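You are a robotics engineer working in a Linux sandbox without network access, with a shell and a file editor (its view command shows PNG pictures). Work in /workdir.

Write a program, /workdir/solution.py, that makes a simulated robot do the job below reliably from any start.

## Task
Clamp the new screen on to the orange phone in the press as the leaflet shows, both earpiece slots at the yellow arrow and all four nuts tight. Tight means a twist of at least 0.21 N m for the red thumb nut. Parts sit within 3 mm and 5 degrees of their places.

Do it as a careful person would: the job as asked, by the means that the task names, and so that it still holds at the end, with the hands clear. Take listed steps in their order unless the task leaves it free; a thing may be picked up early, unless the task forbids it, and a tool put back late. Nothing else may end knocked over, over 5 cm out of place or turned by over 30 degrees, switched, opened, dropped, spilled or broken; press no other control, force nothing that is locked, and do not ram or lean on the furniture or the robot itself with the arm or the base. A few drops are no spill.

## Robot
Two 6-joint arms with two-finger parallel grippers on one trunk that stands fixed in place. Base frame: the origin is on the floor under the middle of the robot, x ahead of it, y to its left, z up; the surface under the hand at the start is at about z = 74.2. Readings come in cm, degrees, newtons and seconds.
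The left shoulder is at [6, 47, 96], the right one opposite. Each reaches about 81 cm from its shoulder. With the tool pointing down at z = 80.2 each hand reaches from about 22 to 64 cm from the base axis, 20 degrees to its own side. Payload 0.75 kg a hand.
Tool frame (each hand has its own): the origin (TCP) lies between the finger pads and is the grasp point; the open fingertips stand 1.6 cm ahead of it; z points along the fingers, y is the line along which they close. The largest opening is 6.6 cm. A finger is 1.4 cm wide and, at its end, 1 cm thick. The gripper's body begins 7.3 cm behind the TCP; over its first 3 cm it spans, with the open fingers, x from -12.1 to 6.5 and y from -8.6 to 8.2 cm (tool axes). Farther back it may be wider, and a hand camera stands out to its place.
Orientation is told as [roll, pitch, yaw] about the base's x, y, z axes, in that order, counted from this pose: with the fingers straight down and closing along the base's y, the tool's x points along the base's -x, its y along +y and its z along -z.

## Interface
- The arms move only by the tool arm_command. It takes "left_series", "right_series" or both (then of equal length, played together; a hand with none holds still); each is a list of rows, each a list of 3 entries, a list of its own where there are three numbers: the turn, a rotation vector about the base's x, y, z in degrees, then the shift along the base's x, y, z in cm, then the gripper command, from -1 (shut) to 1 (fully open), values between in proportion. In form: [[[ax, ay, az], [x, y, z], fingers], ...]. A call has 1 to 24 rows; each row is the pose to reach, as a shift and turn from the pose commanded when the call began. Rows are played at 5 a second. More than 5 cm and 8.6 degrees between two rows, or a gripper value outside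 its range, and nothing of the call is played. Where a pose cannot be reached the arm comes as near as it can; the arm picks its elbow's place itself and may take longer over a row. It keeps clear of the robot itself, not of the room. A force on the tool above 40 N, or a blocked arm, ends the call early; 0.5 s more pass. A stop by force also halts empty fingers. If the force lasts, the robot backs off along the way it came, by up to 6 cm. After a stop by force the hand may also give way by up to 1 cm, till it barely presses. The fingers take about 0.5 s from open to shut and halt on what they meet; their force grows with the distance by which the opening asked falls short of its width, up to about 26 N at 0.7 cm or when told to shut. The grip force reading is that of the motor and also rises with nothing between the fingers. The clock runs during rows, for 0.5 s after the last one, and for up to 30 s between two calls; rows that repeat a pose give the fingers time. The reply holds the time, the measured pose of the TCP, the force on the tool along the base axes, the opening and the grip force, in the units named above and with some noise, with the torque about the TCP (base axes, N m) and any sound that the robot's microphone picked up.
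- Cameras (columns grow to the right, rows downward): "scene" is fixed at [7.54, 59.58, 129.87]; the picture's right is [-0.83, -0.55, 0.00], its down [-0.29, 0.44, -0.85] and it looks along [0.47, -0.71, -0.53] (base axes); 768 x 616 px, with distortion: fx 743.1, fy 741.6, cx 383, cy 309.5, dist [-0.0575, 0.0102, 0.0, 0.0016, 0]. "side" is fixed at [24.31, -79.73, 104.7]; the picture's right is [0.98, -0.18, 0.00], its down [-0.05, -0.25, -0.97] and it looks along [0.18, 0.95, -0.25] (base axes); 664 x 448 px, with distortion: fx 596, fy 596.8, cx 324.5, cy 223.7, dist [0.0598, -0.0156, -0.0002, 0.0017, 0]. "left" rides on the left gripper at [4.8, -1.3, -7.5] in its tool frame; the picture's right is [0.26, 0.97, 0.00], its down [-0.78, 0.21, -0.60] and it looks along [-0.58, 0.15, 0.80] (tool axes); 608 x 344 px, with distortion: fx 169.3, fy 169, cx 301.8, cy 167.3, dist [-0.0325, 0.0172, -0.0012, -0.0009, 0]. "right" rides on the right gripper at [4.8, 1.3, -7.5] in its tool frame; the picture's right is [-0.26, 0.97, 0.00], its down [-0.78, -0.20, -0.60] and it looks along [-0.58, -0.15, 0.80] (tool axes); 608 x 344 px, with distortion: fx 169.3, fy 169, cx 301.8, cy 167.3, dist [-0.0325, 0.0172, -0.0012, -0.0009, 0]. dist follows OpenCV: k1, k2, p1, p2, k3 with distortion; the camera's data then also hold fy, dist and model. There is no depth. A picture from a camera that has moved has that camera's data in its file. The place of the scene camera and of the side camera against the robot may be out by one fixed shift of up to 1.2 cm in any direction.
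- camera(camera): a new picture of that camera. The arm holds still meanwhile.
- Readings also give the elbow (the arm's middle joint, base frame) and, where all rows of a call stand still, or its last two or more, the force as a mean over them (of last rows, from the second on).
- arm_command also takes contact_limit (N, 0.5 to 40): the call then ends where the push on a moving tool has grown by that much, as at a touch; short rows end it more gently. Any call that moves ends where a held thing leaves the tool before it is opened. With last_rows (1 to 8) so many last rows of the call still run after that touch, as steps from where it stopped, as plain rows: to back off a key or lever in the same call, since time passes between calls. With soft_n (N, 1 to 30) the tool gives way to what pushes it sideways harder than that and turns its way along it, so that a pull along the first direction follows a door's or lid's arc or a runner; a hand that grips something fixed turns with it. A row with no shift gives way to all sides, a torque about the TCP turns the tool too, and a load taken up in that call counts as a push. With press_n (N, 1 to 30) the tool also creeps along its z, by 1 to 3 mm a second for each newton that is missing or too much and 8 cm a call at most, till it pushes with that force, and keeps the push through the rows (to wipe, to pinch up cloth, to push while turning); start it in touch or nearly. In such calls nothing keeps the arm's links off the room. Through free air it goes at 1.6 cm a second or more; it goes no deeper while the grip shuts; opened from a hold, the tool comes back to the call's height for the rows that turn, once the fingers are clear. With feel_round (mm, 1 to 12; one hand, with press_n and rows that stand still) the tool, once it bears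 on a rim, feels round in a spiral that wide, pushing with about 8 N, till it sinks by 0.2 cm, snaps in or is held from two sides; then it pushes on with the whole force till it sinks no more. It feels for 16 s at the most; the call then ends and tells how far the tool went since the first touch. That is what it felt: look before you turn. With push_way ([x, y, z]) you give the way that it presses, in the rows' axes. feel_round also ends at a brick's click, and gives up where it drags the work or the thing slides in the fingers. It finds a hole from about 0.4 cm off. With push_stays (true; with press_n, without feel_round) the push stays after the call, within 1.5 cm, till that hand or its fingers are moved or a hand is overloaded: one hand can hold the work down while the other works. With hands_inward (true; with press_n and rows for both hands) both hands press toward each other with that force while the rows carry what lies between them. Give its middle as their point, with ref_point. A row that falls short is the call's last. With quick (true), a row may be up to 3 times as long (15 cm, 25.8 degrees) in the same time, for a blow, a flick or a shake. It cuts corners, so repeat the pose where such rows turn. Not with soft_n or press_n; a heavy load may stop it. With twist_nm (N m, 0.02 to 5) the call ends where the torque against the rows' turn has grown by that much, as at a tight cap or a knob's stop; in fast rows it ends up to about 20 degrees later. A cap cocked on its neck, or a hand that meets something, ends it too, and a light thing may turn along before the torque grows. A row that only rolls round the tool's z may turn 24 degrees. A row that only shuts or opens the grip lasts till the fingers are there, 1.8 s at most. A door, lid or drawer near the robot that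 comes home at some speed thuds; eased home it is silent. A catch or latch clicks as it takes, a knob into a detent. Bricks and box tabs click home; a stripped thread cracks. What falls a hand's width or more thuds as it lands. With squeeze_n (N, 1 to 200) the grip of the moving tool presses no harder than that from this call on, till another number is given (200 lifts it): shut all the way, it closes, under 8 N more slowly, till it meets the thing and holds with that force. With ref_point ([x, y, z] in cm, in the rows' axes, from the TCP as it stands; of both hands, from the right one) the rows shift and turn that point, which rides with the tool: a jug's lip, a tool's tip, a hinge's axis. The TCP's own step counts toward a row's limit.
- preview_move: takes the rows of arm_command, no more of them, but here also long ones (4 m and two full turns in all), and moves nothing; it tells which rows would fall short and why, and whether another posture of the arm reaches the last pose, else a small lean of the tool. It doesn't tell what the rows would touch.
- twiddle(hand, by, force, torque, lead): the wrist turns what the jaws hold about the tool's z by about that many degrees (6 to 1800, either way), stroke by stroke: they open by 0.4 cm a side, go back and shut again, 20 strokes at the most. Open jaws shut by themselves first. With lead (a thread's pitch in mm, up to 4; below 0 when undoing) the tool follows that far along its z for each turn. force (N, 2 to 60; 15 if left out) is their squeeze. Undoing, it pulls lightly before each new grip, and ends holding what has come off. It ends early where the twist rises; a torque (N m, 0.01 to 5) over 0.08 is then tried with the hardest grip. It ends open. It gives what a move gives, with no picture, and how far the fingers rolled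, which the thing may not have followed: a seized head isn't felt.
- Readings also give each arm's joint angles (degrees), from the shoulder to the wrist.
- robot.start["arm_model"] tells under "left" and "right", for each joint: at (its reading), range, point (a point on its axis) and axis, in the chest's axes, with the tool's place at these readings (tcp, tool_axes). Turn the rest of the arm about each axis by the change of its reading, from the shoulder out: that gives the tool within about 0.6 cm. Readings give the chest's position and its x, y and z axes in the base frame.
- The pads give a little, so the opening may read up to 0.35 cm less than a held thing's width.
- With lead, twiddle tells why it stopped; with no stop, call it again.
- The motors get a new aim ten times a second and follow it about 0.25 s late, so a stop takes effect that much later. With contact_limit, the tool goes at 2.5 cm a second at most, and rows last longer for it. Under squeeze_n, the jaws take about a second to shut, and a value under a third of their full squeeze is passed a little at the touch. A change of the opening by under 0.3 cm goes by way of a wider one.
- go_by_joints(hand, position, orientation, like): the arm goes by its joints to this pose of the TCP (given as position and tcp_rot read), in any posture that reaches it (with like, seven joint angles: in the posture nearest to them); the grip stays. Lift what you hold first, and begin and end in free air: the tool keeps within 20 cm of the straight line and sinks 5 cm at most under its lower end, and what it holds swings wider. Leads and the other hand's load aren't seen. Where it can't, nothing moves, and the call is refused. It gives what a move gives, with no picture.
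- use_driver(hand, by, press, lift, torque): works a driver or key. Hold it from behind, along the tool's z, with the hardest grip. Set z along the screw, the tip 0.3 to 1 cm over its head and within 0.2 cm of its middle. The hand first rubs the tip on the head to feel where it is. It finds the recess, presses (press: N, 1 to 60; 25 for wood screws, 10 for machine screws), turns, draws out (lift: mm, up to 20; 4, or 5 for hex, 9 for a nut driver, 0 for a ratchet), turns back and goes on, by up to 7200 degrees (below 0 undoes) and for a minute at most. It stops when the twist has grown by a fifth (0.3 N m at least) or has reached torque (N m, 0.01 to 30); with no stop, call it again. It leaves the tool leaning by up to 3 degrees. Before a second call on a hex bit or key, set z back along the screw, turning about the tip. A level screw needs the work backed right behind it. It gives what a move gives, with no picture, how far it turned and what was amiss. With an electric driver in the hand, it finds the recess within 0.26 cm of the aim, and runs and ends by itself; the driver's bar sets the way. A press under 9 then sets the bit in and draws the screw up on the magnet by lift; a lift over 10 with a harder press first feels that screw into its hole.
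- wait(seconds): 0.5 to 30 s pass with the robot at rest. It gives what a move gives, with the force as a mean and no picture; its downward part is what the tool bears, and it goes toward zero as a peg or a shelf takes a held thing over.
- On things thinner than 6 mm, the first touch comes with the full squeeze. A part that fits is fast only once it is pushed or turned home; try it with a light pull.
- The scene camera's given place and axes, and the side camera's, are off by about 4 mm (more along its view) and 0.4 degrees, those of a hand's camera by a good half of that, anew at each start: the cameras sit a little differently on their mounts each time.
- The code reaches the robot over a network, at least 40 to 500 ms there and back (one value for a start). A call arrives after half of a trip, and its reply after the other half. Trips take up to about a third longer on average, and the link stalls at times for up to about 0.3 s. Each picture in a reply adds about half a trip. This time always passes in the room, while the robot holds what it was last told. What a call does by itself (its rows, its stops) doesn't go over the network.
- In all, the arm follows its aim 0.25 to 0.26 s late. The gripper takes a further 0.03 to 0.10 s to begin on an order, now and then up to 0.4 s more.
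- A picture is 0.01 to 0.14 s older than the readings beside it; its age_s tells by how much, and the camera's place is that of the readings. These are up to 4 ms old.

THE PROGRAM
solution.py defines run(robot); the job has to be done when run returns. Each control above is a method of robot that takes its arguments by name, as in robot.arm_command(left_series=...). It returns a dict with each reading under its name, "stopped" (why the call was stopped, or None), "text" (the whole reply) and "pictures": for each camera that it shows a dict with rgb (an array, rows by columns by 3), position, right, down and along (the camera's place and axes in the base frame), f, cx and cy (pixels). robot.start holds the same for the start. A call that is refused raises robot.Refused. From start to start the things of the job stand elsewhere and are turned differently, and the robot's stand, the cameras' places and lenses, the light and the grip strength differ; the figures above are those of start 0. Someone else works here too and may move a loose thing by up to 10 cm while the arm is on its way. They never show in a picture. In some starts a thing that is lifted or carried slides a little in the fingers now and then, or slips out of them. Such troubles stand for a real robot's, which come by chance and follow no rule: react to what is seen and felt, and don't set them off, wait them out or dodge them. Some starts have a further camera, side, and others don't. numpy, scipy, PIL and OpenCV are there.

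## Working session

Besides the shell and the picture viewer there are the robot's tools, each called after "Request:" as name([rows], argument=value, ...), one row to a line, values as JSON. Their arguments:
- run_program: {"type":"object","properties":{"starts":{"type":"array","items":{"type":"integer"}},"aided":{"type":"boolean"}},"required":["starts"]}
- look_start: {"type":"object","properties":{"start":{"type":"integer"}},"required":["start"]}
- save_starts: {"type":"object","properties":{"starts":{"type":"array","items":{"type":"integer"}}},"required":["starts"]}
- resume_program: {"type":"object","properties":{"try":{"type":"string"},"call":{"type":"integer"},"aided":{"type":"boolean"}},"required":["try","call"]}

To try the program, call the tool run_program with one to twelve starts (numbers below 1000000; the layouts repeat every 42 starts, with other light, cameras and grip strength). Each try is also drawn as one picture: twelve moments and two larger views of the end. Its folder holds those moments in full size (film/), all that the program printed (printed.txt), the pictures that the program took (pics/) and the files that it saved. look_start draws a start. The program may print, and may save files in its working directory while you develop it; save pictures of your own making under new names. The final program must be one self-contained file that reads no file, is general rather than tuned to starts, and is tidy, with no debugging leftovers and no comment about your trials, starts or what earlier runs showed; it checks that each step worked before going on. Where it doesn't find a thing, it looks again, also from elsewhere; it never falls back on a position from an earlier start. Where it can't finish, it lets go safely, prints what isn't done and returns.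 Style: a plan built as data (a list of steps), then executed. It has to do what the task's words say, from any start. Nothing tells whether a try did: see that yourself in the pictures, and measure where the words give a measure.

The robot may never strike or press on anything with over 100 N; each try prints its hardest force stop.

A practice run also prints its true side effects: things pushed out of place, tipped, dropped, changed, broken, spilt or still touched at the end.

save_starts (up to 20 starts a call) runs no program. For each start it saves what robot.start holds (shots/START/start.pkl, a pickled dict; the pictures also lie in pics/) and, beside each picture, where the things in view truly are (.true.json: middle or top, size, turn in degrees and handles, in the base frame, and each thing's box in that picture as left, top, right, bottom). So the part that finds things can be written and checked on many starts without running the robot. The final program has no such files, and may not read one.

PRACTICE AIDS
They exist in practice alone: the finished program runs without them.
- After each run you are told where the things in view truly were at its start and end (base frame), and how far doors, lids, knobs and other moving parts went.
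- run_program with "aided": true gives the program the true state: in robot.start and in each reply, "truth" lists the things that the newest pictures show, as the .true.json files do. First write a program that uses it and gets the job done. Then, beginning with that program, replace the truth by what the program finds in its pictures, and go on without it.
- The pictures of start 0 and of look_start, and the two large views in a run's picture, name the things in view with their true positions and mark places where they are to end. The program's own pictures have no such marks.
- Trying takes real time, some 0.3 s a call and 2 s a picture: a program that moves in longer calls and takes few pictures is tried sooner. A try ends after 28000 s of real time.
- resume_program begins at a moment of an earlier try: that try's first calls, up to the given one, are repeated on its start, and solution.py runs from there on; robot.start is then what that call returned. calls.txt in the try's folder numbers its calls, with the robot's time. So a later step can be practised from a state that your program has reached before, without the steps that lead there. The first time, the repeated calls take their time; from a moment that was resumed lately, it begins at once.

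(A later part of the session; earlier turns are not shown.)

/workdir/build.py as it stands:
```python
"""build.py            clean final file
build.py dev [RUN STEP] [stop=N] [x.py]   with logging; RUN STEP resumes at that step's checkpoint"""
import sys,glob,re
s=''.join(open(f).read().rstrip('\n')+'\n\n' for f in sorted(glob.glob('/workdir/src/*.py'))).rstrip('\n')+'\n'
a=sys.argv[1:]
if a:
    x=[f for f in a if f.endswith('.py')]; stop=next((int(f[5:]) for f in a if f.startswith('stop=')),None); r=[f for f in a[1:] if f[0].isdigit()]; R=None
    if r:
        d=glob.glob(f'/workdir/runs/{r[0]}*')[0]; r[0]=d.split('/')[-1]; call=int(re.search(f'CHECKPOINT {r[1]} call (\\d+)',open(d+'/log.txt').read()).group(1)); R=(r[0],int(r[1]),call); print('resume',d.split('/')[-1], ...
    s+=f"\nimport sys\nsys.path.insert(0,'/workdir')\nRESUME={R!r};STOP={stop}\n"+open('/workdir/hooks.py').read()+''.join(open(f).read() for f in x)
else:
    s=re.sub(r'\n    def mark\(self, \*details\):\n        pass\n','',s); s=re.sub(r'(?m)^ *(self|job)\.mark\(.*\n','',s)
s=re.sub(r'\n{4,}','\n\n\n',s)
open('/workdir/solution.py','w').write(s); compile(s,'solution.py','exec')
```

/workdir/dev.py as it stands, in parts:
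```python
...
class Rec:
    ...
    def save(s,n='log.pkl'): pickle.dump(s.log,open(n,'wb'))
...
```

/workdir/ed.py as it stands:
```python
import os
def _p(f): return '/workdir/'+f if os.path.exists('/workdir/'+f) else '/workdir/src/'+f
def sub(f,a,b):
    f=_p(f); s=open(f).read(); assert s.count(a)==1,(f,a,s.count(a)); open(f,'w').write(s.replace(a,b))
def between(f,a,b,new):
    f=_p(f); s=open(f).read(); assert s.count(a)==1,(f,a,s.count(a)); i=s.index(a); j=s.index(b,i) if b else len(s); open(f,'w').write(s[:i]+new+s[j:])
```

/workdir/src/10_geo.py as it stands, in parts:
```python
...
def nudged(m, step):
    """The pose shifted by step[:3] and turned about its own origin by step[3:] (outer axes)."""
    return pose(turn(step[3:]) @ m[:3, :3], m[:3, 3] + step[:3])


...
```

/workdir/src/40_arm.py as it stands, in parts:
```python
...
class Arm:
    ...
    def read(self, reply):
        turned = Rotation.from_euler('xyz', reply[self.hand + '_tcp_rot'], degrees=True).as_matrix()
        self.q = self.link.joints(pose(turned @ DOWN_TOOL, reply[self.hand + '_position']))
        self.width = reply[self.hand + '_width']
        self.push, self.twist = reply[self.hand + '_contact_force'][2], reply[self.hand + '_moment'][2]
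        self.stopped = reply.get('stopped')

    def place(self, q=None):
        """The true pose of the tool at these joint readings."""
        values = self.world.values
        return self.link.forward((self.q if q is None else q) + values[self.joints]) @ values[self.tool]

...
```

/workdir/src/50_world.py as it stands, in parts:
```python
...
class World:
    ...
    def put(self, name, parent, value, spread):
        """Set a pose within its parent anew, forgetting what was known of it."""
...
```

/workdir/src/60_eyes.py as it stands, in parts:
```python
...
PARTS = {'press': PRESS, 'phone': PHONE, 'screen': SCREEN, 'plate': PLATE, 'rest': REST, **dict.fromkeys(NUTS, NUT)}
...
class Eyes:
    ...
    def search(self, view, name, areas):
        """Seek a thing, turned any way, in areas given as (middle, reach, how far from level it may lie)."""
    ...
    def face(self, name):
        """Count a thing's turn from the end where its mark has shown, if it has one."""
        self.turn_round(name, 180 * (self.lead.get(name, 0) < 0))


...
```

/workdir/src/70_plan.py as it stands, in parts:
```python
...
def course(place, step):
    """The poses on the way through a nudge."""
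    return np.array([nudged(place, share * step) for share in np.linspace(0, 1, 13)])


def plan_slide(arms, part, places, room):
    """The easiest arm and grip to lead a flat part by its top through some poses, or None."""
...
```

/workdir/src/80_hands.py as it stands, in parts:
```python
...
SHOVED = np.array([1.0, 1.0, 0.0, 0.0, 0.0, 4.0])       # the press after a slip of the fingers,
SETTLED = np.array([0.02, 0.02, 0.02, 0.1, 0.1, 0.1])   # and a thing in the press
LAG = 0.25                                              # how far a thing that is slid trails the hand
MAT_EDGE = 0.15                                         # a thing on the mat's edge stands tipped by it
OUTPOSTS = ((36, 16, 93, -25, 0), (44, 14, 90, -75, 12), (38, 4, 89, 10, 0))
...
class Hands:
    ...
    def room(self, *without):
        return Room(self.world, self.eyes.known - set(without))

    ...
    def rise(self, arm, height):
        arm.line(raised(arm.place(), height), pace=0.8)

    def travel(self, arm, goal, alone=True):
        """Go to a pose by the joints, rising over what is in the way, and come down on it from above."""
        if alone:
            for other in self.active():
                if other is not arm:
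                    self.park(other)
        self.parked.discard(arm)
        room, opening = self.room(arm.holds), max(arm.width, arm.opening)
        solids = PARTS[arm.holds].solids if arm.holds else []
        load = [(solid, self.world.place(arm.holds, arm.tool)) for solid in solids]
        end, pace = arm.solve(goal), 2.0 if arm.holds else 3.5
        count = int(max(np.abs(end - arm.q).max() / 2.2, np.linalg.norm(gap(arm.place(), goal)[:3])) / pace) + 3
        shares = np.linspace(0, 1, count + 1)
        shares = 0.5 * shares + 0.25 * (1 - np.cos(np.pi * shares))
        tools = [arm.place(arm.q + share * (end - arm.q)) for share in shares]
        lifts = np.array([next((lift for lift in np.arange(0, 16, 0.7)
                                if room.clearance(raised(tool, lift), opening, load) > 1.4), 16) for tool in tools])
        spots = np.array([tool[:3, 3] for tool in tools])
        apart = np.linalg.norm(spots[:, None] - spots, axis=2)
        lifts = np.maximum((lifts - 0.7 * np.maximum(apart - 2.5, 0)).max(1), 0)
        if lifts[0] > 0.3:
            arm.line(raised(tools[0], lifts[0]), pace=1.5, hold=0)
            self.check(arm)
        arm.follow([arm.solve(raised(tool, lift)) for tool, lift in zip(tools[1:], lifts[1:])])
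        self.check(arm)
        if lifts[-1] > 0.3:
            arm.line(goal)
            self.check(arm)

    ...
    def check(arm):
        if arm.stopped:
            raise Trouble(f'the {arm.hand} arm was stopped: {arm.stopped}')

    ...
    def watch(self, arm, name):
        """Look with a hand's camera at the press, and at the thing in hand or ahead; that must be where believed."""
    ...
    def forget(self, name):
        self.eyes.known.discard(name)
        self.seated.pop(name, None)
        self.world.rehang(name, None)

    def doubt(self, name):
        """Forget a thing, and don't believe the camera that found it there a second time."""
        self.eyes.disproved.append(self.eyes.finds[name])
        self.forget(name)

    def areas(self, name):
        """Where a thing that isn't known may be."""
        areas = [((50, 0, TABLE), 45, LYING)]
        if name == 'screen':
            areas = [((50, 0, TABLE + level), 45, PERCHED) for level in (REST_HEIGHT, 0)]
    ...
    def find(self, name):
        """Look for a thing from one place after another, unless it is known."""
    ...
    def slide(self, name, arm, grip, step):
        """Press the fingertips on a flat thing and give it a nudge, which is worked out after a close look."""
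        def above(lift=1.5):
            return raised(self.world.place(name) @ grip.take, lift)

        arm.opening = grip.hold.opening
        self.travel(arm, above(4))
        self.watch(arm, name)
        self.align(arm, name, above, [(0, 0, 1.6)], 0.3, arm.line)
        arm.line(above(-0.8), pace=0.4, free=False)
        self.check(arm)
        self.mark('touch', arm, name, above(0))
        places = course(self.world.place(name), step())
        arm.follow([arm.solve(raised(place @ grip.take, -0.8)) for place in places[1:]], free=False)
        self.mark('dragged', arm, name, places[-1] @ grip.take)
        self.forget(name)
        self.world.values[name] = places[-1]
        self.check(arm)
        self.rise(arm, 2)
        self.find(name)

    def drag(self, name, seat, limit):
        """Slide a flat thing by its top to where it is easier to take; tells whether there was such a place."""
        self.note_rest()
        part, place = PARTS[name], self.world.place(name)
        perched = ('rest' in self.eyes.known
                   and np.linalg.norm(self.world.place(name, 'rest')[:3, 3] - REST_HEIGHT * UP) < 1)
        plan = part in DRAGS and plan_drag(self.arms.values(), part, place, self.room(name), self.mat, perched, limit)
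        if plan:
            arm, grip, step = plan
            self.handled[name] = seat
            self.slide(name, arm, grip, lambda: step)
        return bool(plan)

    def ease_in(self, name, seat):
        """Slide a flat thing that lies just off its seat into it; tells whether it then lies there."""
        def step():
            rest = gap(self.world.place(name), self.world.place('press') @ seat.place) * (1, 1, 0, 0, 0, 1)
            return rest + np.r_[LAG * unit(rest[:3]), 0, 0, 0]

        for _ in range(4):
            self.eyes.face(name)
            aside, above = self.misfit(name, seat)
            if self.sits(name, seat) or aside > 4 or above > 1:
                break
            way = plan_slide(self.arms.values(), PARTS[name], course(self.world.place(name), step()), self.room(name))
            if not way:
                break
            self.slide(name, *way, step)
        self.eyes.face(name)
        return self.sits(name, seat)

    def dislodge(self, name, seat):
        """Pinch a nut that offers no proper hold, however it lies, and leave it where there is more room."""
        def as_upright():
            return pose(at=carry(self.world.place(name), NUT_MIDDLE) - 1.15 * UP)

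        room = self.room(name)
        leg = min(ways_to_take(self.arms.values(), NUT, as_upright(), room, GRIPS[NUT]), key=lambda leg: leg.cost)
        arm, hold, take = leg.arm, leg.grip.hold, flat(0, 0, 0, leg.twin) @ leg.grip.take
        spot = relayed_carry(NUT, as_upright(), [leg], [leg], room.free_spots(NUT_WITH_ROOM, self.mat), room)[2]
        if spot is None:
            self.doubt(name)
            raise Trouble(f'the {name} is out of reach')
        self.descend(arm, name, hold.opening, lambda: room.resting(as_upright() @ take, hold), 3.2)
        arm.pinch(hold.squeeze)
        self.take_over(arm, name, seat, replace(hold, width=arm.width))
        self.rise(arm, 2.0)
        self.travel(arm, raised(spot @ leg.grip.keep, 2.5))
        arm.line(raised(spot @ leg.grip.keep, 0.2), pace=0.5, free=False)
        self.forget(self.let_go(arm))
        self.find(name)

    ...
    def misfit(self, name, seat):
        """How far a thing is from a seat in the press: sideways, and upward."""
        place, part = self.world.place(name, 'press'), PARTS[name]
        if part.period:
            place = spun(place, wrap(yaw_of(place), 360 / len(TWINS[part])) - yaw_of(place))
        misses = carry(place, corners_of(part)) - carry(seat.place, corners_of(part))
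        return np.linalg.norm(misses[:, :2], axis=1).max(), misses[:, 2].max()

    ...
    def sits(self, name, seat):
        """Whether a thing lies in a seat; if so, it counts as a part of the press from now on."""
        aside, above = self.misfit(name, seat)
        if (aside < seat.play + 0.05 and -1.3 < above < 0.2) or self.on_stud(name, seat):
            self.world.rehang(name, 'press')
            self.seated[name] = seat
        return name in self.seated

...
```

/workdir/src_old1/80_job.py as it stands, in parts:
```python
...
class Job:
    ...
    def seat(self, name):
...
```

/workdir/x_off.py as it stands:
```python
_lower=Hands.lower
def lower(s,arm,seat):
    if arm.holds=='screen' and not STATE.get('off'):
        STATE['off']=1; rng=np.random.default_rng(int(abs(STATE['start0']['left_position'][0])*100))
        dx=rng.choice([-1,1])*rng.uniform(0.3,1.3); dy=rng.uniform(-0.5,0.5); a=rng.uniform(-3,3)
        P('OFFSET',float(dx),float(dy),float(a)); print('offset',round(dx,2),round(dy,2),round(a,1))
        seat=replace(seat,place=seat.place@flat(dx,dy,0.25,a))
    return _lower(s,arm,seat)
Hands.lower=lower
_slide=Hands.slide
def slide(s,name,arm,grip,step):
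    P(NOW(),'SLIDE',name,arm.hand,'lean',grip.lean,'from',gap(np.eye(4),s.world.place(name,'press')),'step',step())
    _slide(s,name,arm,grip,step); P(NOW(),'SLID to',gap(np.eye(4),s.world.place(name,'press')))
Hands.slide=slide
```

```bash
cd /workdir && cat > e.py <<'E'
from ed import *
sub('80_hands.py','''        self.forget(name)
        self.world.values[name] = places[-1]
        self.check(arm)
        self.rise(arm, 2)
        self.find(name)
''','''        self.check(arm)
        self.rise(arm, 3)
''')
sub('80_hands.py','''            self.slide(name, arm, grip, lambda: step)
''','''            self.slide(name, arm, grip, lambda: step)
            self.forget(name)
            self.world.values[name] = nudged(self.world.place(name), step)
            self.find(name)
''')
between('80_hands.py','''        for _ in range(4):
            self.eyes.face(name)''','    def dislodge(','''        for _ in range(4):
            aside, above = self.misfit(name, seat)
            way = aside < 4 and above < 1 and plan_slide(self.arms.values(), PARTS[name],
                                                         course(self.world.place(name), step()), self.room(name))
            if not way:
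                break
            arm, grip = way
            self.slide(name, arm, grip, step)
            self.world.put(name, 'press', seat.place, EASED)
            self.watch(arm, name)
            if self.sits(name, seat):
                return True
        return False

''')
sub('80_hands.py',"LAG = 0.25                                              # how far a thing that is slid trails the hand\n","LAG = 0.75                                              # how far a hand that slides a thing trails its aim\n")
sub('80_hands.py',"SETTLED = np.array(","EASED = np.array([0.4, 0.4, 0.1, 1.5, 1.5, 1.5])        # a thing slid toward its seat,\nSETTLED = np.array(")
sub('90_job.py',"""            self.find(name)
            if self.sits(name, seat):
                return name
            if name""","""            self.find(name)
            self.eyes.face(name)
            if self.sits(name, seat):
                return name
            if name""")
E
python e.py && python build.py dev stop=3 x_off.py && awk 'length>120' src/*.py; sed -n 1,16p src/80_hands.py; grep -n "def ease_in" -A24 src/80_hands.py; sed -i "s/P(NOW(),'SLID to'.*/pass/" x_off.py;  python build.py dev stop=3 x_off.py
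```

```text
# ------------------------------------------------------------------ skills

NUDGED = np.array([0.25, 0.25, 0.02, 0.1, 0.1, 1.5])    # how far a loose thing may shift unnoticed,
SLID = np.array([0.15, 0.03, 0.15, 0.6, 2.0, 0.6])      # a held one (in the tool's axes),
JOSTLED = np.array([0.04, 0.04, 0.0, 0.0, 0.0, 0.2])    # the press,
SHOVED = np.array([1.0, 1.0, 0.0, 0.0, 0.0, 4.0])       # the press after a slip of the fingers,
EASED = np.array([0.4, 0.4, 0.1, 1.5, 1.5, 1.5])        # a thing slid toward its seat,
SETTLED = np.array([0.02, 0.02, 0.02, 0.1, 0.1, 0.1])   # and a thing in the press
LAG = 0.75                                              # how far a hand that slides a thing trails its aim
MAT_EDGE = 0.15                                         # a thing on the mat's edge stands tipped by it
OUTPOSTS = ((36, 16, 93, -25, 0), (44, 14, 90, -75, 12), (38, 4, 89, 10, 0))
FAR_OUTPOSTS = ((50, 24, 90, -40, 15), (40, 30, 90, 60, 0), (52, 8, 91, -40, 30), (34, 10, 91, 150, 0))


class Trouble(Exception):
332:    def ease_in(self, name, seat):
333-        """Slide a flat thing that lies just off its seat into it; tells whether it then lies there."""
334-        def step():
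335-            rest = gap(self.world.place(name), self.world.place('press') @ seat.place) * (1, 1, 0, 0, 0, 1)
336-            return rest + np.r_[LAG * unit(rest[:3]), 0, 0, 0]
337-
338-        for _ in range(4):
339-            aside, above = self.misfit(name, seat)
340-            way = aside < 4 and above < 1 and plan_slide(self.arms.values(), PARTS[name],
341-                                                         course(self.world.place(name), step()), self.room(name))
342-            if not way:
343-                break
344-            arm, grip = way
345-            self.slide(name, arm, grip, step)
346-            self.world.put(name, 'press', seat.place, EASED)
347-            self.watch(arm, name)
348-            if self.sits(name, seat):
349-                return True
350-        return False
351-
352-    def dislodge(self, name, seat):
353-        """Pinch a nut that offers no proper hold, however it lies, and leave it where there is more room."""
354-        def as_upright():
355-            return pose(at=carry(self.world.place(name), NUT_MIDDLE) - 1.15 * UP)
356-
```

Request:
run_program(starts=[301,391,2,23,12,30,34,41])

```text
start 301: the program ran to its end; ended at 161 s after 87 calls; force stops 0; side effects: none; picture: runs/046_start301/film.png
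truly, at the start (base frame, cm): screen press middle [41.2, 6.3, 76.5], turned -99.0 degrees; orange phone middle [41.9, 28.1, 74.6], turned -68.0 degrees; new phone screen middle [55.2, 20.2, 75.6], turned 89.0 degrees; clear press plate middle [56.3, 4.7, 76.0], turned 83.0 degrees; red thumb nut middle [41.2, -11.3, 75.0], turned -37.0 degrees; red thumb nut middle [37.2, -18.9, 75.0], turned 94.0 degrees; red thumb nut middle [48.4, -10.4, 75.0], turned 10.0 degrees; red thumb nut middle [53.2, -19.2, 75.0], turned -52.0 degrees; screen rest middle [55.2, 20.2, 74.8], turned -91.0 degrees
truly, at the end (base frame, cm): screen press middle [41.2, 6.3, 76.5], turned -99.0 degrees; orange phone middle [41.3, 6.3, 76.4], turned -99.0 degrees; new phone screen middle [41.3, 6.3, 76.8], turned -99.0 degrees; clear press plate middle [56.3, 4.7, 76.0], turned 83.0 degrees; red thumb nut middle [41.2, -11.3, 75.0], turned -37.0 degrees; red thumb nut middle [37.2, -18.9, 75.0], turned 94.0 degrees; red thumb nut middle [48.4, -10.4, 75.0], turned 10.0 degrees; red thumb nut middle [53.2, -19.2, 75.0], turned -52.0 degrees; screen rest middle [55.2, 20.2, 74.8], turned -91.0 degrees; yellow cloth middle [33.2, -49.7, 75.8]; press leaflet middle [74.1, 4.9, 87.3], turned -90.0 degrees; blue tray middle [55.5, -50.5, 75.5], turned -90.0 degrees; new port board middle [39.0, 47.0, 75.6], turned 0.0 degrees; board rest middle [39.0, 47.0, 74.8], turned -90.0 degrees; yellow scrap tray middle [55.5, 47.0, 75.1], turned -90.0 degrees; screen carton middle [75.0, 35.0, 77.0], turned -88.0 degrees
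offset 0.99 -0.01 -1.3
the screen does not lie in its place
Done.

start 391: the program ran to its end; ended at 478 s after 228 calls; force stops 0; side effects: none; picture: runs/046_start391/film.png
truly, at the start (base frame, cm): screen press middle [42.3, 0.9, 76.5], turned -91.0 degrees; orange phone middle [41.3, 23.4, 74.6], turned -122.0 degrees; new phone screen middle [58.4, 21.0, 75.6], turned 98.0 degrees; clear press plate middle [57.0, 0.5, 76.0], turned -85.0 degrees; red thumb nut middle [37.9, -12.8, 75.0], turned 107.0 degrees; red thumb nut middle [35.0, -23.9, 75.0], turned -52.0 degrees; red thumb nut middle [55.0, -18.7, 75.0], turned -122.0 degrees; red thumb nut middle [50.4, -24.9, 75.0], turned -14.0 degrees; screen rest middle [58.4, 21.0, 74.8], turned -82.0 degrees; new port board middle [39.0, 47.0, 75.6], turned 0.0 degrees; board rest middle [39.0, 47.0, 74.8], turned -90.0 degrees; yellow cloth middle [33.2, -49.7, 75.8]
truly, at the end (base frame, cm): screen press middle [42.3, 0.9, 76.5], turned -91.0 degrees; orange phone middle [42.3, 0.9, 76.4], turned -91.0 degrees; new phone screen middle [44.4, 14.1, 74.4], turned -20.0 degrees; clear press plate middle [57.4, -7.7, 76.0], turned -85.0 degrees; red thumb nut middle [37.9, -12.8, 75.0], turned 107.0 degrees; red thumb nut middle [35.0, -23.9, 75.0], turned -52.0 degrees; red thumb nut middle [55.0, -18.7, 75.0], turned -122.0 degrees; red thumb nut middle [50.4, -24.9, 75.0], turned -14.0 degrees; yellow cloth middle [33.2, -49.7, 75.8]; new port board middle [39.0, 47.0, 75.6], turned 0.0 degrees; board rest middle [39.0, 47.0, 74.8], turned -90.0 degrees; yellow scrap tray middle [55.5, 47.0, 75.1], turned -90.0 degrees; blue tray middle [55.5, -50.5, 75.5], turned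 -90.0 degrees; burnt port board middle [58.0, 60.0, 74.4], turned -10.0 degrees; screen rest middle [58.7, 21.1, 74.8], turned -78.0 degrees
offset -1.02 0.49 -0.9
the left arm was stopped: stopped in row 21 (left hand): the
the screen is not where it was
the left arm was stopped: stopped in row 9 (left hand): the 
the left arm was stopped: stopped in row 4 (left hand): the 
the left arm was stopped: stopped in row 4 (left hand): the 
the left arm was stopped: stopped in row 4 (left hand): the 
the screen is not in the hand
the screen is not where it was
the screen is nowhere to be seen
Not done: lay the screen on the phone

start 2: the program ran to its end; ended at 161 s after 87 calls; force stops 0; side effects: none; picture: runs/046_start2/film.png
truly, at the start (base frame, cm): screen press middle [38.7, -0.6, 76.5], turned -90.0 degrees; orange phone middle [39.9, 15.2, 74.6], turned 175.0 degrees; new phone screen middle [57.5, 17.3, 75.6], turned 67.0 degrees; clear press plate middle [55.5, -7.5, 76.0], turned -104.0 degrees; red thumb nut middle [34.5, -13.2, 75.0], turned -44.0 degrees; red thumb nut middle [41.0, -25.7, 75.0], turned 171.0 degrees; red thumb nut middle [44.5, -15.0, 75.0], turned 139.0 degrees; red thumb nut middle [50.6, -24.3, 75.0], turned 116.0 degrees; screen rest middle [57.5, 17.3, 74.8], turned -113.0 degrees; new port board middle [39.0, 42.0, 75.6], turned 0.0 degrees; board rest middle [39.0, 42.0, 74.8], turned -90.0 degrees
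truly, at the end (base frame, cm): screen press middle [38.7, -0.6, 76.5], turned -90.0 degrees; orange phone middle [38.8, -0.6, 76.4], turned -90.0 degrees; new phone screen middle [38.7, -0.7, 76.8], turned -90.0 degrees; clear press plate middle [55.5, -7.5, 76.0], turned -104.0 degrees; red thumb nut middle [34.5, -13.2, 75.0], turned -44.0 degrees; red thumb nut middle [41.0, -25.7, 75.0], turned 171.0 degrees; red thumb nut middle [44.5, -15.0, 75.0], turned 139.0 degrees; red thumb nut middle [50.6, -24.3, 75.0], turned 116.0 degrees; new port board middle [39.0, 42.0, 75.6], turned 0.0 degrees; board rest middle [39.0, 42.0, 74.8], turned -90.0 degrees; screen rest middle [57.5, 17.3, 74.8], turned -113.0 degrees; yellow scrap tray middle [55.5, 42.0, 75.1], turned -90.0 degrees; press leaflet middle [74.7, -2.9, 87.3], turned -91.0 degrees; burnt port board middle [58.0, 55.0, 74.4], turned -10.0 degrees
offset -0.4 -0.31 0.4
the screen does not lie in its place
Done.

start 23: the program ran to its end; ended at 139 s after 80 calls; force stops 0; side effects: none; picture: runs/046_start23/film.png
truly, at the start (base frame, cm): screen press middle [36.8, 1.1, 76.5], turned -89.0 degrees; orange phone middle [42.5, 24.6, 74.6], turned -100.0 degrees; new phone screen middle [56.9, 23.1, 75.6], turned 100.0 degrees; clear press plate middle [53.6, 2.4, 76.0], turned -158.0 degrees; red thumb nut middle [38.5, -11.8, 75.0], turned -98.0 degrees; red thumb nut middle [45.4, -18.6, 75.0], turned -28.0 degrees; red thumb nut middle [46.3, -13.1, 75.0], turned -147.0 degrees; red thumb nut middle [54.5, -12.4, 75.0], turned 38.0 degrees; screen rest middle [56.9, 23.1, 74.8], turned -80.0 degrees; yellow cloth middle [33.2, -49.7, 75.8]; new port board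 middle [39.0, 47.0, 75.6], turned 0.0 degrees
truly, at the end (base frame, cm): screen press middle [36.8, 1.1, 76.5], turned -89.0 degrees; orange phone middle [36.8, 1.2, 76.4], turned -89.0 degrees; new phone screen middle [36.9, 1.2, 76.8], turned -89.0 degrees; clear press plate middle [53.6, 2.4, 76.0], turned -158.0 degrees; red thumb nut middle [38.5, -11.8, 75.0], turned -98.0 degrees; red thumb nut middle [45.4, -18.6, 75.0], turned -28.0 degrees; red thumb nut middle [46.3, -13.1, 75.0], turned -147.0 degrees; red thumb nut middle [54.5, -12.4, 75.0], turned 38.0 degrees; yellow cloth middle [33.2, -49.7, 75.8]; screen rest middle [56.9, 23.1, 74.8], turned -80.0 degrees; blue tray middle [55.5, -50.5, 75.5], turned -90.0 degrees; press leaflet middle [74.9, 4.0, 87.3], turned -90.0 degrees
offset 1.03 -0.44 -2.9
the screen does not lie in its place
Done.

start 12: the program ran to its end; ended at 162 s after 91 calls; force stops 0; side effects: none; picture: runs/046_start12/film.png
truly, at the start (base frame, cm): screen press middle [39.3, 6.9, 76.5], turned -86.0 degrees; orange phone middle [41.3, 25.5, 74.6], turned 4.0 degrees; new phone screen middle [57.1, 22.2, 75.6], turned 108.0 degrees; clear press plate middle [55.0, 5.3, 76.0], turned -99.0 degrees; red thumb nut middle [40.8, -7.6, 75.0], turned -81.0 degrees; red thumb nut middle [56.9, -18.0, 75.0], turned -165.0 degrees; red thumb nut middle [44.8, -13.9, 75.0], turned 171.0 degrees; red thumb nut middle [60.7, -23.4, 75.0], turned -139.0 degrees; screen rest middle [57.1, 22.2, 74.8], turned -72.0 degrees; yellow cloth middle [33.2, -49.7, 75.8]; new port board middle [39.0, 47.0, 75.6], turned 0.0 degrees
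truly, at the end (base frame, cm): screen press middle [39.3, 6.9, 76.5], turned -86.0 degrees; orange phone middle [39.3, 7.0, 76.4], turned -86.0 degrees; new phone screen middle [39.3, 7.0, 76.8], turned -86.0 degrees; clear press plate middle [55.0, 5.3, 76.0], turned -99.0 degrees; red thumb nut middle [40.8, -7.6, 75.0], turned -81.0 degrees; red thumb nut middle [56.9, -18.0, 75.0], turned -165.0 degrees; red thumb nut middle [44.8, -13.9, 75.0], turned 171.0 degrees; red thumb nut middle [60.7, -23.4, 75.0], turned -139.0 degrees; screen rest middle [57.1, 22.2, 74.8], turned -72.0 degrees; yellow cloth middle [33.2, -49.7, 75.8]; press leaflet middle [74.9, 4.0, 87.3], turned -90.0 degrees; blue tray middle [55.5, -50.5, 75.5], turned -90.0 degrees; new port board middle [39.0, 47.0, 75.6], turned 0.0 degrees; board rest middle [39.0, 47.0, 74.8], turned -90.0 degrees; yellow scrap tray middle [55.5, 47.0, 75.1], turned -90.0 degrees
offset 0.9 -0.03 1.5
the screen does not lie in its place
Done.

start 30: the program ran to its end; ended at 151 s after 84 calls; force stops 0; side effects: none; picture: runs/046_start30/film.png
truly, at the start (base frame, cm): screen press middle [40.0, 13.0, 76.5], turned 82.0 degrees; orange phone middle [40.6, 27.4, 74.6], turned -176.0 degrees; new phone screen middle [53.3, 25.9, 75.6], turned 106.0 degrees; clear press plate middle [56.8, 10.5, 76.0], turned -90.0 degrees; red thumb nut middle [52.5, -3.1, 75.0], turned -132.0 degrees; red thumb nut middle [37.8, -12.5, 75.0], turned -58.0 degrees; red thumb nut middle [39.9, -7.0, 75.0], turned 177.0 degrees; red thumb nut middle [44.2, -14.3, 75.0], turned -7.0 degrees; screen rest middle [53.3, 25.9, 74.8], turned -74.0 degrees; new port board middle [39.0,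 52.0, 75.6], turned 0.0 degrees; board rest middle [39.0, 52.0, 74.8], turned -90.0 degrees; yellow cloth middle [33.2, -44.7, 75.8]
truly, at the end (base frame, cm): screen press middle [40.0, 13.0, 76.5], turned 82.0 degrees; orange phone middle [40.0, 13.0, 76.4], turned 82.0 degrees; new phone screen middle [40.1, 13.1, 76.8], turned 82.0 degrees; clear press plate middle [56.8, 10.5, 76.0], turned -90.0 degrees; red thumb nut middle [52.5, -3.1, 75.0], turned -132.0 degrees; red thumb nut middle [37.8, -12.5, 75.0], turned -58.0 degrees; red thumb nut middle [39.9, -7.0, 75.0], turned 177.0 degrees; red thumb nut middle [44.2, -14.3, 75.0], turned -7.0 degrees; screen rest middle [53.2, 25.9, 74.8], turned -74.0 degrees; yellow cloth middle [33.2, -44.7, 75.8]; press leaflet middle [74.5, 10.8, 87.3], turned -89.0 degrees; blue tray middle [55.5, -45.5, 75.5], turned -90.0 degrees; new port board middle [39.0, 52.0, 75.6], turned 0.0 degrees; board rest middle [39.0, 52.0, 74.8], turned -90.0 degrees; yellow scrap tray middle [55.5, 52.0, 75.1], turned -90.0 degrees; screen carton middle [75.0, 40.0, 77.0], turned -88.0 degrees
offset -0.48 0.39 1.5
the screen does not lie in its place
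Done.

start 34: the program ran to its end; ended at 187 s after 108 calls; force stops 0; side effects: none; picture: runs/046_start34/film.png
truly, at the start (base frame, cm): screen press middle [41.4, -1.5, 76.5], turned -87.0 degrees; orange phone middle [46.5, 23.9, 74.6], turned -151.0 degrees; new phone screen middle [59.2, 14.8, 75.6], turned 79.0 degrees; clear press plate middle [56.6, -1.0, 76.0], turned -87.0 degrees; red thumb nut middle [43.3, -16.4, 75.0], turned -46.0 degrees; red thumb nut middle [40.2, -29.8, 75.0], turned -50.0 degrees; red thumb nut middle [54.3, -15.6, 75.0], turned -18.0 degrees; red thumb nut middle [47.6, -27.0, 75.0], turned -86.0 degrees
truly, at the end (base frame, cm): screen press middle [41.4, -1.5, 76.5], turned -87.0 degrees; orange phone middle [41.4, -1.5, 76.4], turned -87.0 degrees; new phone screen middle [41.4, -1.4, 76.8], turned -87.0 degrees; clear press plate middle [56.6, -1.0, 76.0], turned -87.0 degrees; red thumb nut middle [43.3, -16.4, 75.0], turned -46.0 degrees; red thumb nut middle [40.2, -29.8, 75.0], turned -50.0 degrees; red thumb nut middle [54.3, -15.6, 75.0], turned -18.0 degrees; red thumb nut middle [47.6, -27.0, 75.0], turned -86.0 degrees; new port board middle [39.0, 42.0, 75.6], turned 0.0 degrees; board rest middle [39.0, 42.0, 74.8], turned -90.0 degrees; screen rest middle [59.2, 14.8, 74.8], turned -101.0 degrees; press leaflet middle [74.9, -1.0, 87.3], turned -90.0 degrees; yellow scrap tray middle [55.5, 42.0, 75.1], turned -90.0 degrees; burnt port board middle [58.0, 55.0, 74.4], turned -10.0 degrees
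offset 1.19 -0.46 -0.0
the left arm was stopped: stopped in row 9 (left hand): the 
Done.

start 41: the program ran to its end; ended at 219 s after 113 calls; force stops 0; side effects: none; picture: runs/046_start41/film.png
truly, at the start (base frame, cm): screen press middle [38.8, -4.6, 76.5], turned -85.0 degrees; orange phone middle [36.9, 19.3, 74.6], turned 55.0 degrees; new phone screen middle [51.7, 14.0, 75.6], turned 69.0 degrees; clear press plate middle [56.0, -6.7, 76.0], turned -95.0 degrees; red thumb nut middle [39.6, -20.6, 75.0], turned -17.0 degrees; red thumb nut middle [36.6, -26.5, 75.0], turned 137.0 degrees; red thumb nut middle [55.2, -18.1, 75.0], turned 97.0 degrees; red thumb nut middle [43.0, -26.2, 75.0], turned -8.0 degrees; screen rest middle [51.7, 14.0, 74.8], turned -111.0 degrees
truly, at the end (base frame, cm): screen press middle [38.8, -4.6, 76.5], turned -85.0 degrees; orange phone middle [38.8, -4.5, 76.4], turned -85.0 degrees; new phone screen middle [38.9, -4.5, 76.8], turned -85.0 degrees; clear press plate middle [56.0, -6.7, 76.0], turned -95.0 degrees; red thumb nut middle [39.6, -20.6, 75.0], turned -17.0 degrees; red thumb nut middle [36.6, -26.5, 75.0], turned 137.0 degrees; red thumb nut middle [55.2, -18.1, 75.0], turned 97.0 degrees; red thumb nut middle [43.0, -26.2, 75.0], turned -8.0 degrees; screen rest middle [51.7, 14.0, 74.8], turned -111.0 degrees; new port board middle [39.0, 37.0, 75.6], turned 0.0 degrees; board rest middle [39.0, 37.0, 74.8], turned -90.0 degrees; yellow scrap tray middle [55.5, 37.0, 75.1], turned -90.0 degrees; press leaflet middle [74.5, -10.7, 87.3], turned -90.0 degrees
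the left arm was stopped: stopped in row 4 (left hand): the 
offset 0.8 -0.11 -1.3
the screen does not lie in its place
Done.
```

```bash
cd /workdir && d=runs/046_start391; sed -n '/STEP lay the screen/,$p' $d/log.txt | grep -v '  v.* ok ' | grep -v "^  align" | sed 's/  */ /g; s/stopped: stopped in/st/; s/; the commanded.*//' | cut -c1-170; ls $d/*.jpg | xargs -n1 basename | tr '\n' ' '; for s in 301 2 23 12 30 34 41; do echo -n "$s:$(grep -c SLIDE runs/046_start$s/log.txt) "; done
```

```text
CHECKPOINT 2 call 41 STEP lay the screen on the phone t=82
#41 t=82 route screen [58.79 20.78 75.51] yaw 98 cost 2.76 relay left lean 10 skew [0. 0. 0.] w 5.75
#50 t=98 down screen miss [-0.13 -0.15 -0.12 -0.21 0.44 -0.08] w 6.58 Fz 3.60 tips [-0.2 -0.26] z 1.31 tilt 0.0
#53 t=102 lifted screen miss [-0.1 -0.18 -0.08 -0.38 0.44 -0.07] w 5.71 Fz -7.80 tips [-0.2 -0.25] z 3.43 tilt 0.4
#60 t=114 aside screen miss [0. 0. 0. 0. 0. 0.] w 6.60 Fz -7.10 tips [3.13 3.07] z 0.00 tilt 0.0
#60 t=114 route screen [50.11 21.99 74.2 ] yaw 80 cost 0.46 left lean 15 skew [0. 0. 0.] w 5.75
 v23 left plate FAIL 0.30 58/236 0.00
#69 t=132 down screen miss [ 0.2 0.06 0.03 -0.28 0.16 -0.01] w 6.60 Fz 4.30 tips [0.01 0.02] z 0.01 tilt 0.1
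#72 t=136 lifted screen miss [ 0.08 -0.33 0.3 18.15 -3.12 -0.29] w 5.71 Fz -7.20 tips [0.03 0.05] z 1.83 tilt 18.7
OFFSET -1.02 0.49 -0.89
#74 t=144 TROUBLE lay the screen on the phone : the left arm was st row 21 (left hand): the held thing left the tool
#86 t=176 route screen [48.26 18.69 74.42] yaw 37 cost 0.45 left lean 15 skew [0. 0. 0.] w 5.75
#93 t=190 down screen miss [-0.01 -0.07 -0.13 -0.05 0.22 -0.39] w 6.62 Fz 4.00 tips [-0.13 -0.12] z -0.00 tilt 0.2
#96 t=194 lifted screen miss [ 0.12 -0.07 0.01 -0.35 0.13 -0.09] w 5.71 Fz -6.20 tips [-0.13 -0.15] z 2.11 tilt 0.6
 v35 left screen FAIL 0.62 119/216 0.00
 v35 left screen FAIL 0.61 118/216 0.00
#102 t=211 TROUBLE lay the screen on the phone : the screen is not where it was
#106 t=224 TROUBLE recover : the left arm was st row 9 (left hand): the held thing left the tool
#110 t=229 route screen [45.51 14.39 74.4 ] yaw 160 cost 1.15 left lean 10 skew [0. 0. 0.] w 5.75
#123 t=250 down screen miss [ 0.04 0.05 0.03 -0.1 -0.08 0.12] w 6.59 Fz 3.80 tips [0.03 0.04] z 0.00 tilt 0.1
#125 t=254 TROUBLE lay the screen on the phone : the left arm was st row 4 (left hand): the held thing left the tool
#129 t=259 route screen [45.39 14.34 74.29] yaw 160 cost 1.14 left lean 10 skew [0. 0. 0.] w 5.75
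#138 t=276 down screen miss [ 0.03 -0.11 0.04 -0.28 -0.02 0.03] w 6.56 Fz 3.70 tips [0.07 0.1 ] z -0.04 tilt 0.1
#140 t=280 TROUBLE lay the screen on the phone : the left arm was st row 4 (left hand): the held thing left the tool
#144 t=285 route screen [45.18 14.18 74.33] yaw 162 cost 1.14 left lean 10 skew [0. 0. 0.] w 5.75
#151 t=296 down screen miss [ 0.05 -0.06 0.02 -0.04 0.02 -0.15] w 6.57 Fz 3.90 tips [0.06 0.07] z -0.04 tilt 0.1
#153 t=301 TROUBLE lay the screen on the phone : the left arm was st row 4 (left hand): the held thing left the tool
#157 t=306 route screen [45.08 13.84 74.25] yaw 161 cost 1.68 left lean 10 skew [0. 0. 0.] w 5.75
#165 t=320 down screen miss [-0. -0.25 0.06 -0.5 0.22 -0.12] w 6.57 Fz 3.40 tips [0.09 0.15] z -0.06 tilt 0.1
#167 t=324 TROUBLE lay the screen on the phone : the screen is not in the hand
#171 t=329 route screen [44.77 13.66 74.25] yaw 160 cost 2.08 left lean 10 skew [0. 0. 0.] w 5.75
 v57 left screen FAIL 0.64 138/216 0.00
 v57 left screen FAIL 0.63 137/216 0.00
#178 t=340 TROUBLE lay the screen on the phone : the screen is not where it was
#224 t=465 TROUBLE lay the screen on the phone : the screen is nowhere to be seen
CHECKPOINT end call 228
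fail_023_plate.jpg fail_035_screen.jpg fail_057_screen.jpg m_011_down.jpg m_012_lifted.jpg m_014_hover.jpg m_015_seated.jpg m_016_left.jpg m_019_down.jpg m_020_lifted.jpg m_022_aside.jpg m_025_down.jpg m_026_lifted.jpg m_033_down.jpg m_034_lifted.jpg m_041_down.jpg m_045_down.jpg m_049_down.jpg m_053_down.jpg 301:1 2:2 23:1 12:1 30:2 34:0 41:1 
```

View /workdir/runs/046_start391/film.png

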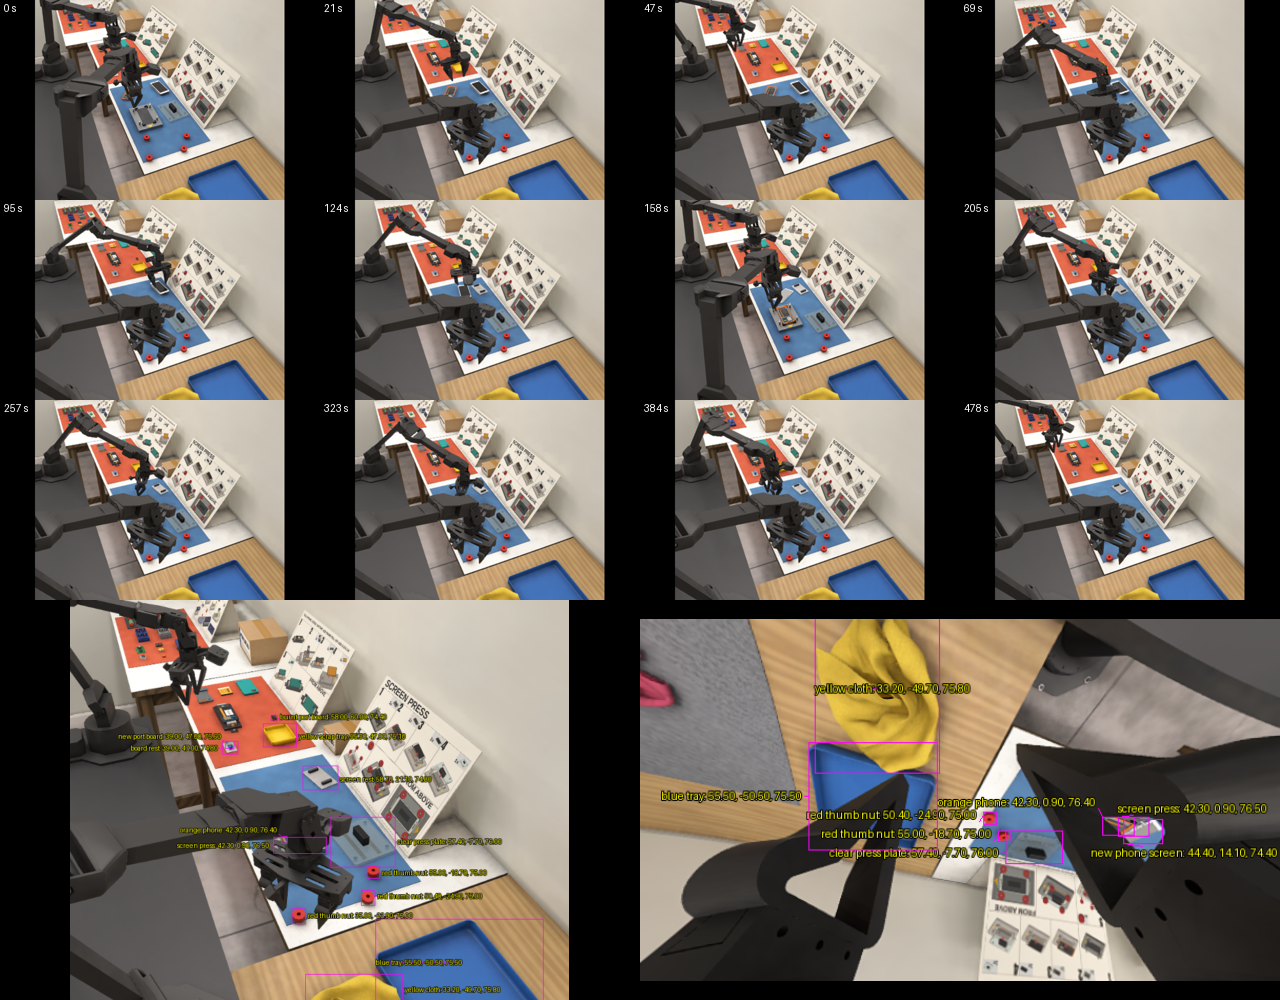

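```bash
cd /workdir && cat > mm.py <<'E'
from PIL import Image
import sys
d=sys.argv[1]; fs=sys.argv[2:]
ims=[Image.open(f'runs/{d}/{f}').convert('RGB').resize((760,430),Image.BICUBIC) for f in fs]
W,H=ims[0].size
o=Image.new('RGB',(W*2,H*((len(fs)+1)//2)))
for k,i in enumerate(ims): o.paste(i,((k%2)*W,(k//2)*H))
o.save('mm.png')
E
python mm.py 046_start391 m_026_lifted.jpg fail_035_screen.jpg m_041_down.jpg m_049_down.jpg m_053_down.jpg fail_057_screen.jpg; sed -n '/#102 t/,/#140/p' runs/046_start391/log.txt | grep ' v' | sed 's/  */ /g' | tr '\n' ';'; ls runs/046_start391/pics | grep png | tail -45 | tr '\n' ' '
```

```text
 v36 left press ok 0.98 119/390 0.19 lead 4.58; v36 left screen ok 0.80 172/216 1.00 lead 0.00; v37 left press ok 1.00 61/386 0.09 lead 4.58; v37 left screen ok 0.82 177/216 0.21 lead 0.00; v38 left screen ok 0.76 165/216 0.06 lead 0.00; v39 left screen ok 0.71 153/216 0.02 lead 0.00; v40 left screen ok 0.70 152/216 0.01 lead 0.00; v41 left screen ok 0.69 149/216 0.02 lead 0.00; v42 left press ok 1.00 103/388 0.17 lead 4.58; v42 left screen ok 0.84 182/216 0.10 lead 0.00; v43 left press ok 0.99 72/385 0.09 lead 4.58; v43 left screen ok 0.81 176/216 0.10 lead 0.00; v44 left screen ok 0.72 155/216 0.06 lead 0.00; v45 left screen ok 0.70 152/216 0.02 lead 0.00;115_left.png 118_left.png 121_left.png 129_left.png 139_left.png 141_left.png 143_left.png 149_left.png 151_left.png 153_left.png 160_left.png 162_left.png 164_left.png 170_left.png 176_left.png 179_left.png 181_left.png 184_left.png 191_left.png 193_left.png 195_left.png 199_left.png 206_left.png 208_left.png 210_left.png 214_left.png 218_left.png 220_left.png 222_left.png 227_scene.png 228_side.png 231_left.png 233_left.png 236_left.png 238_left.png 240_left.png 242_left.png 246_left.png 250_right.png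 253_right.png 255_right.png 257_right.png 259_right.png 262_right.png 265_right.png 
```

View /workdir/mm.png

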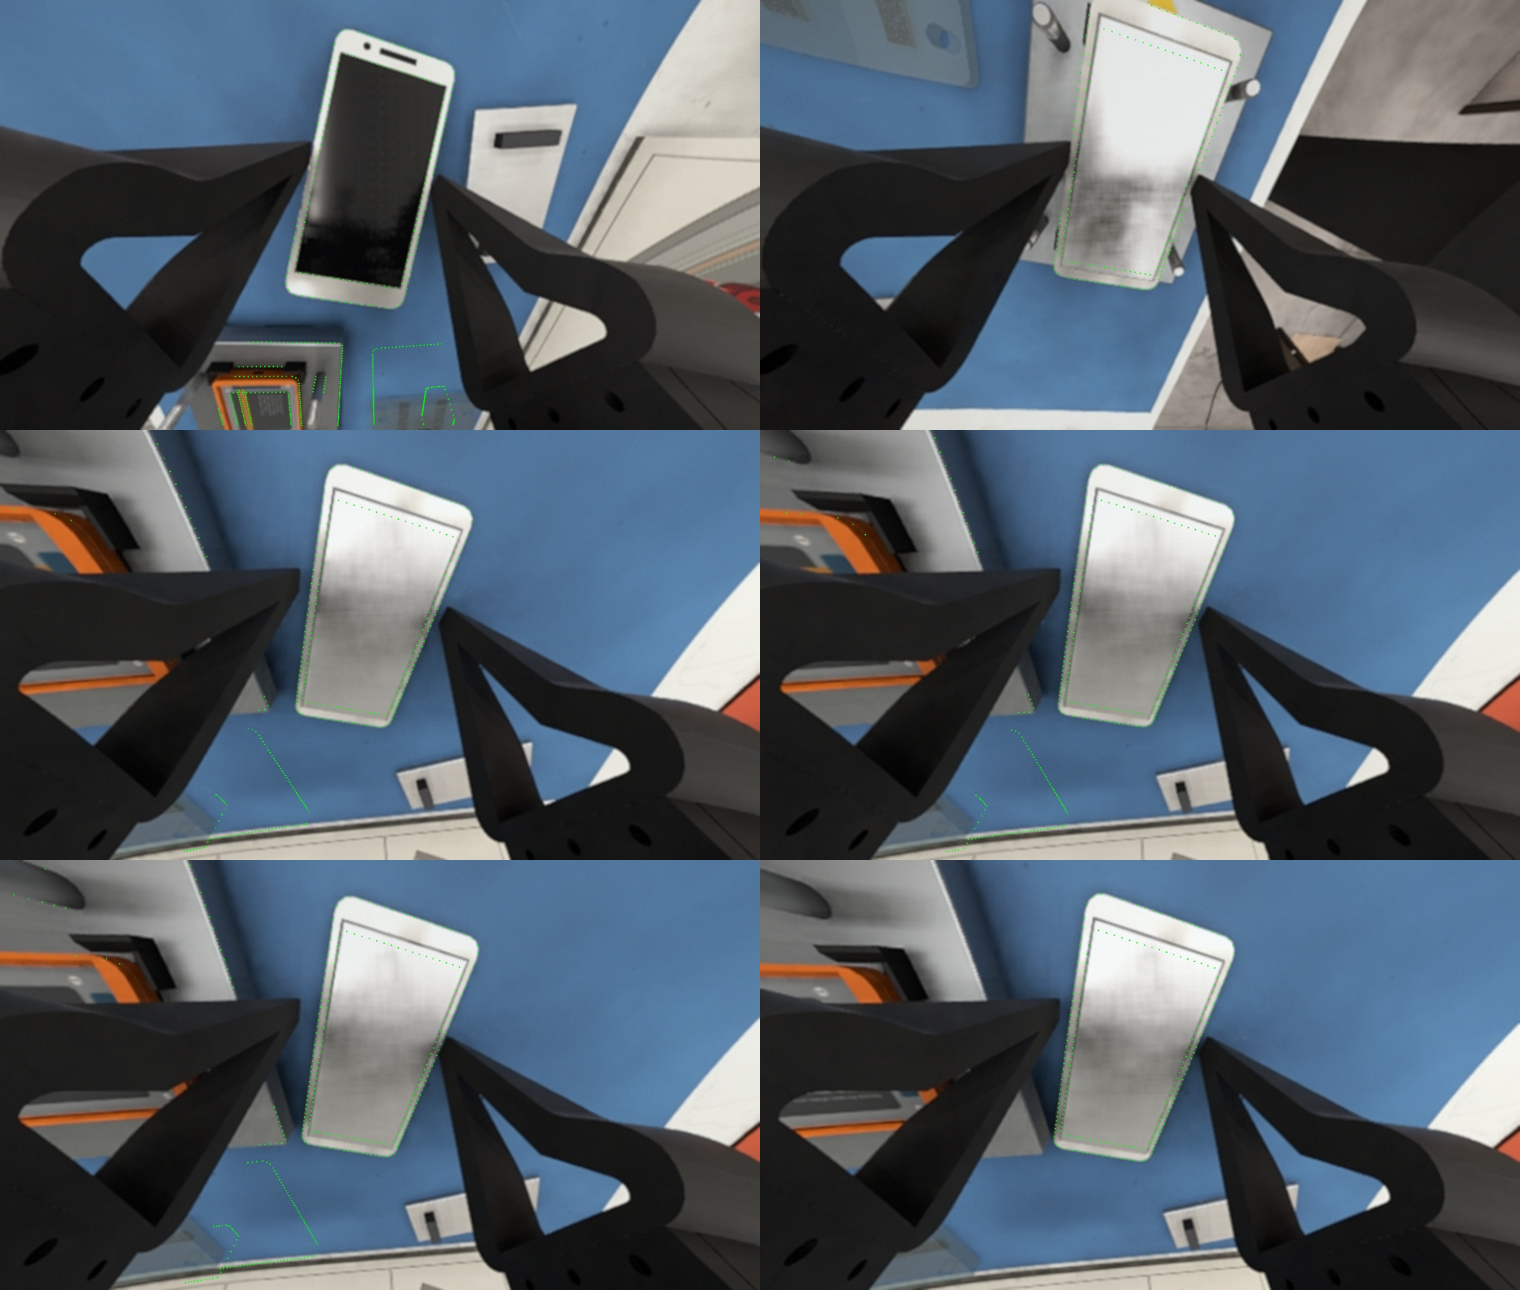

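```bash
cd /workdir && cat > drops.py <<'E'
import glob,re
n=0;lifts={}
for d in sorted(glob.glob('runs/0[34][0-9]_*')):
    try: L=open(d+'/log.txt').read().split('\n')
    except OSError: continue
    n+=1;last=None
    for l in L:
        m=re.search(r't=(\d+) lifted (\w+).* w ([\d.]+) .*tips \[(.*?)\] z ([\d.]+) tilt ([\d.]+)',l)
        if m: last=m; lifts[m.group(2)]=lifts.get(m.group(2),0)+1
        if ' down ' in l or ' left ' in l and 'miss' in l: last=None if 'lifted' not in l else last
        if 'left the tool' in l and 'stud' not in l and 'tighten' not in l and 'level' not in l:
            t=int(re.search(r't=(\d+)',l).group(1))
            print(d[5:],re.search(r'TROUBLE (.*?) :',l).group(1)[:14],re.search(r'row (\d+)',l).group(1),last and (t-int(last.group(1)),last.group(4),last.group(6)))
print(n,lifts)
E
python drops.py
```

```text
032_start11 lay the phone  4 (24, '0.01 0. ', '0.4')
032_start28 lay the screen 1 (3, '0.09 0.09', '0.6')
033_start11 lay the screen 20 (6, '0.04 0.05', '0.2')
033_start28 lay the screen 12 (5, '0.07 0.07', '0.3')
036_start15 lay the screen 6 (19, '-0.14 -0.17', '0.6')
036_start15 lay the screen 4 (6, '0.12 0.06', '1.0')
037_start19 recover 6 (32, '-0.25 -0.26', '0.9')
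037_start22 lay the phone  20 (11, '-0.02 -0.02', '0.3')
037_start22 lay the plate  3 (3, '1.4 1.39', '0.8')
040_start37 lay the screen 2 (3, '0.02 0.04', '0.9')
040_start41 recover 8 (23, '0.03 0.04', '0.4')
040_start41 lay the screen 17 (11, '-0.13 -0.16', '0.8')
041_start43 lay the screen 4 None
041_start43 lay the screen 12 (5, '0.03 0.01', '0.9')
041_start43 lay the plate  4 (3, '1.47 1.46', '1.1')
045_start16 lay the screen 16 (6, '-0.15 -0.15', '0.2')
045_start9 lay the screen 3 (6, '-0.07 -0.11', '0.5')
046_start34 lay the screen 9 (13, '0.06 0.1 ', '0.2')
046_start391 lay the screen 21 (8, '0.03 0.05', '18.7')
046_start391 recover 9 (30, '-0.13 -0.15', '0.6')
046_start391 lay the screen 4 None
046_start391 lay the screen 4 None
046_start391 lay the screen 4 None
046_start41 lay the screen 4 None
61 {'screen': 88, 'phone': 60, 'plate': 44, 'nut': 240}
```

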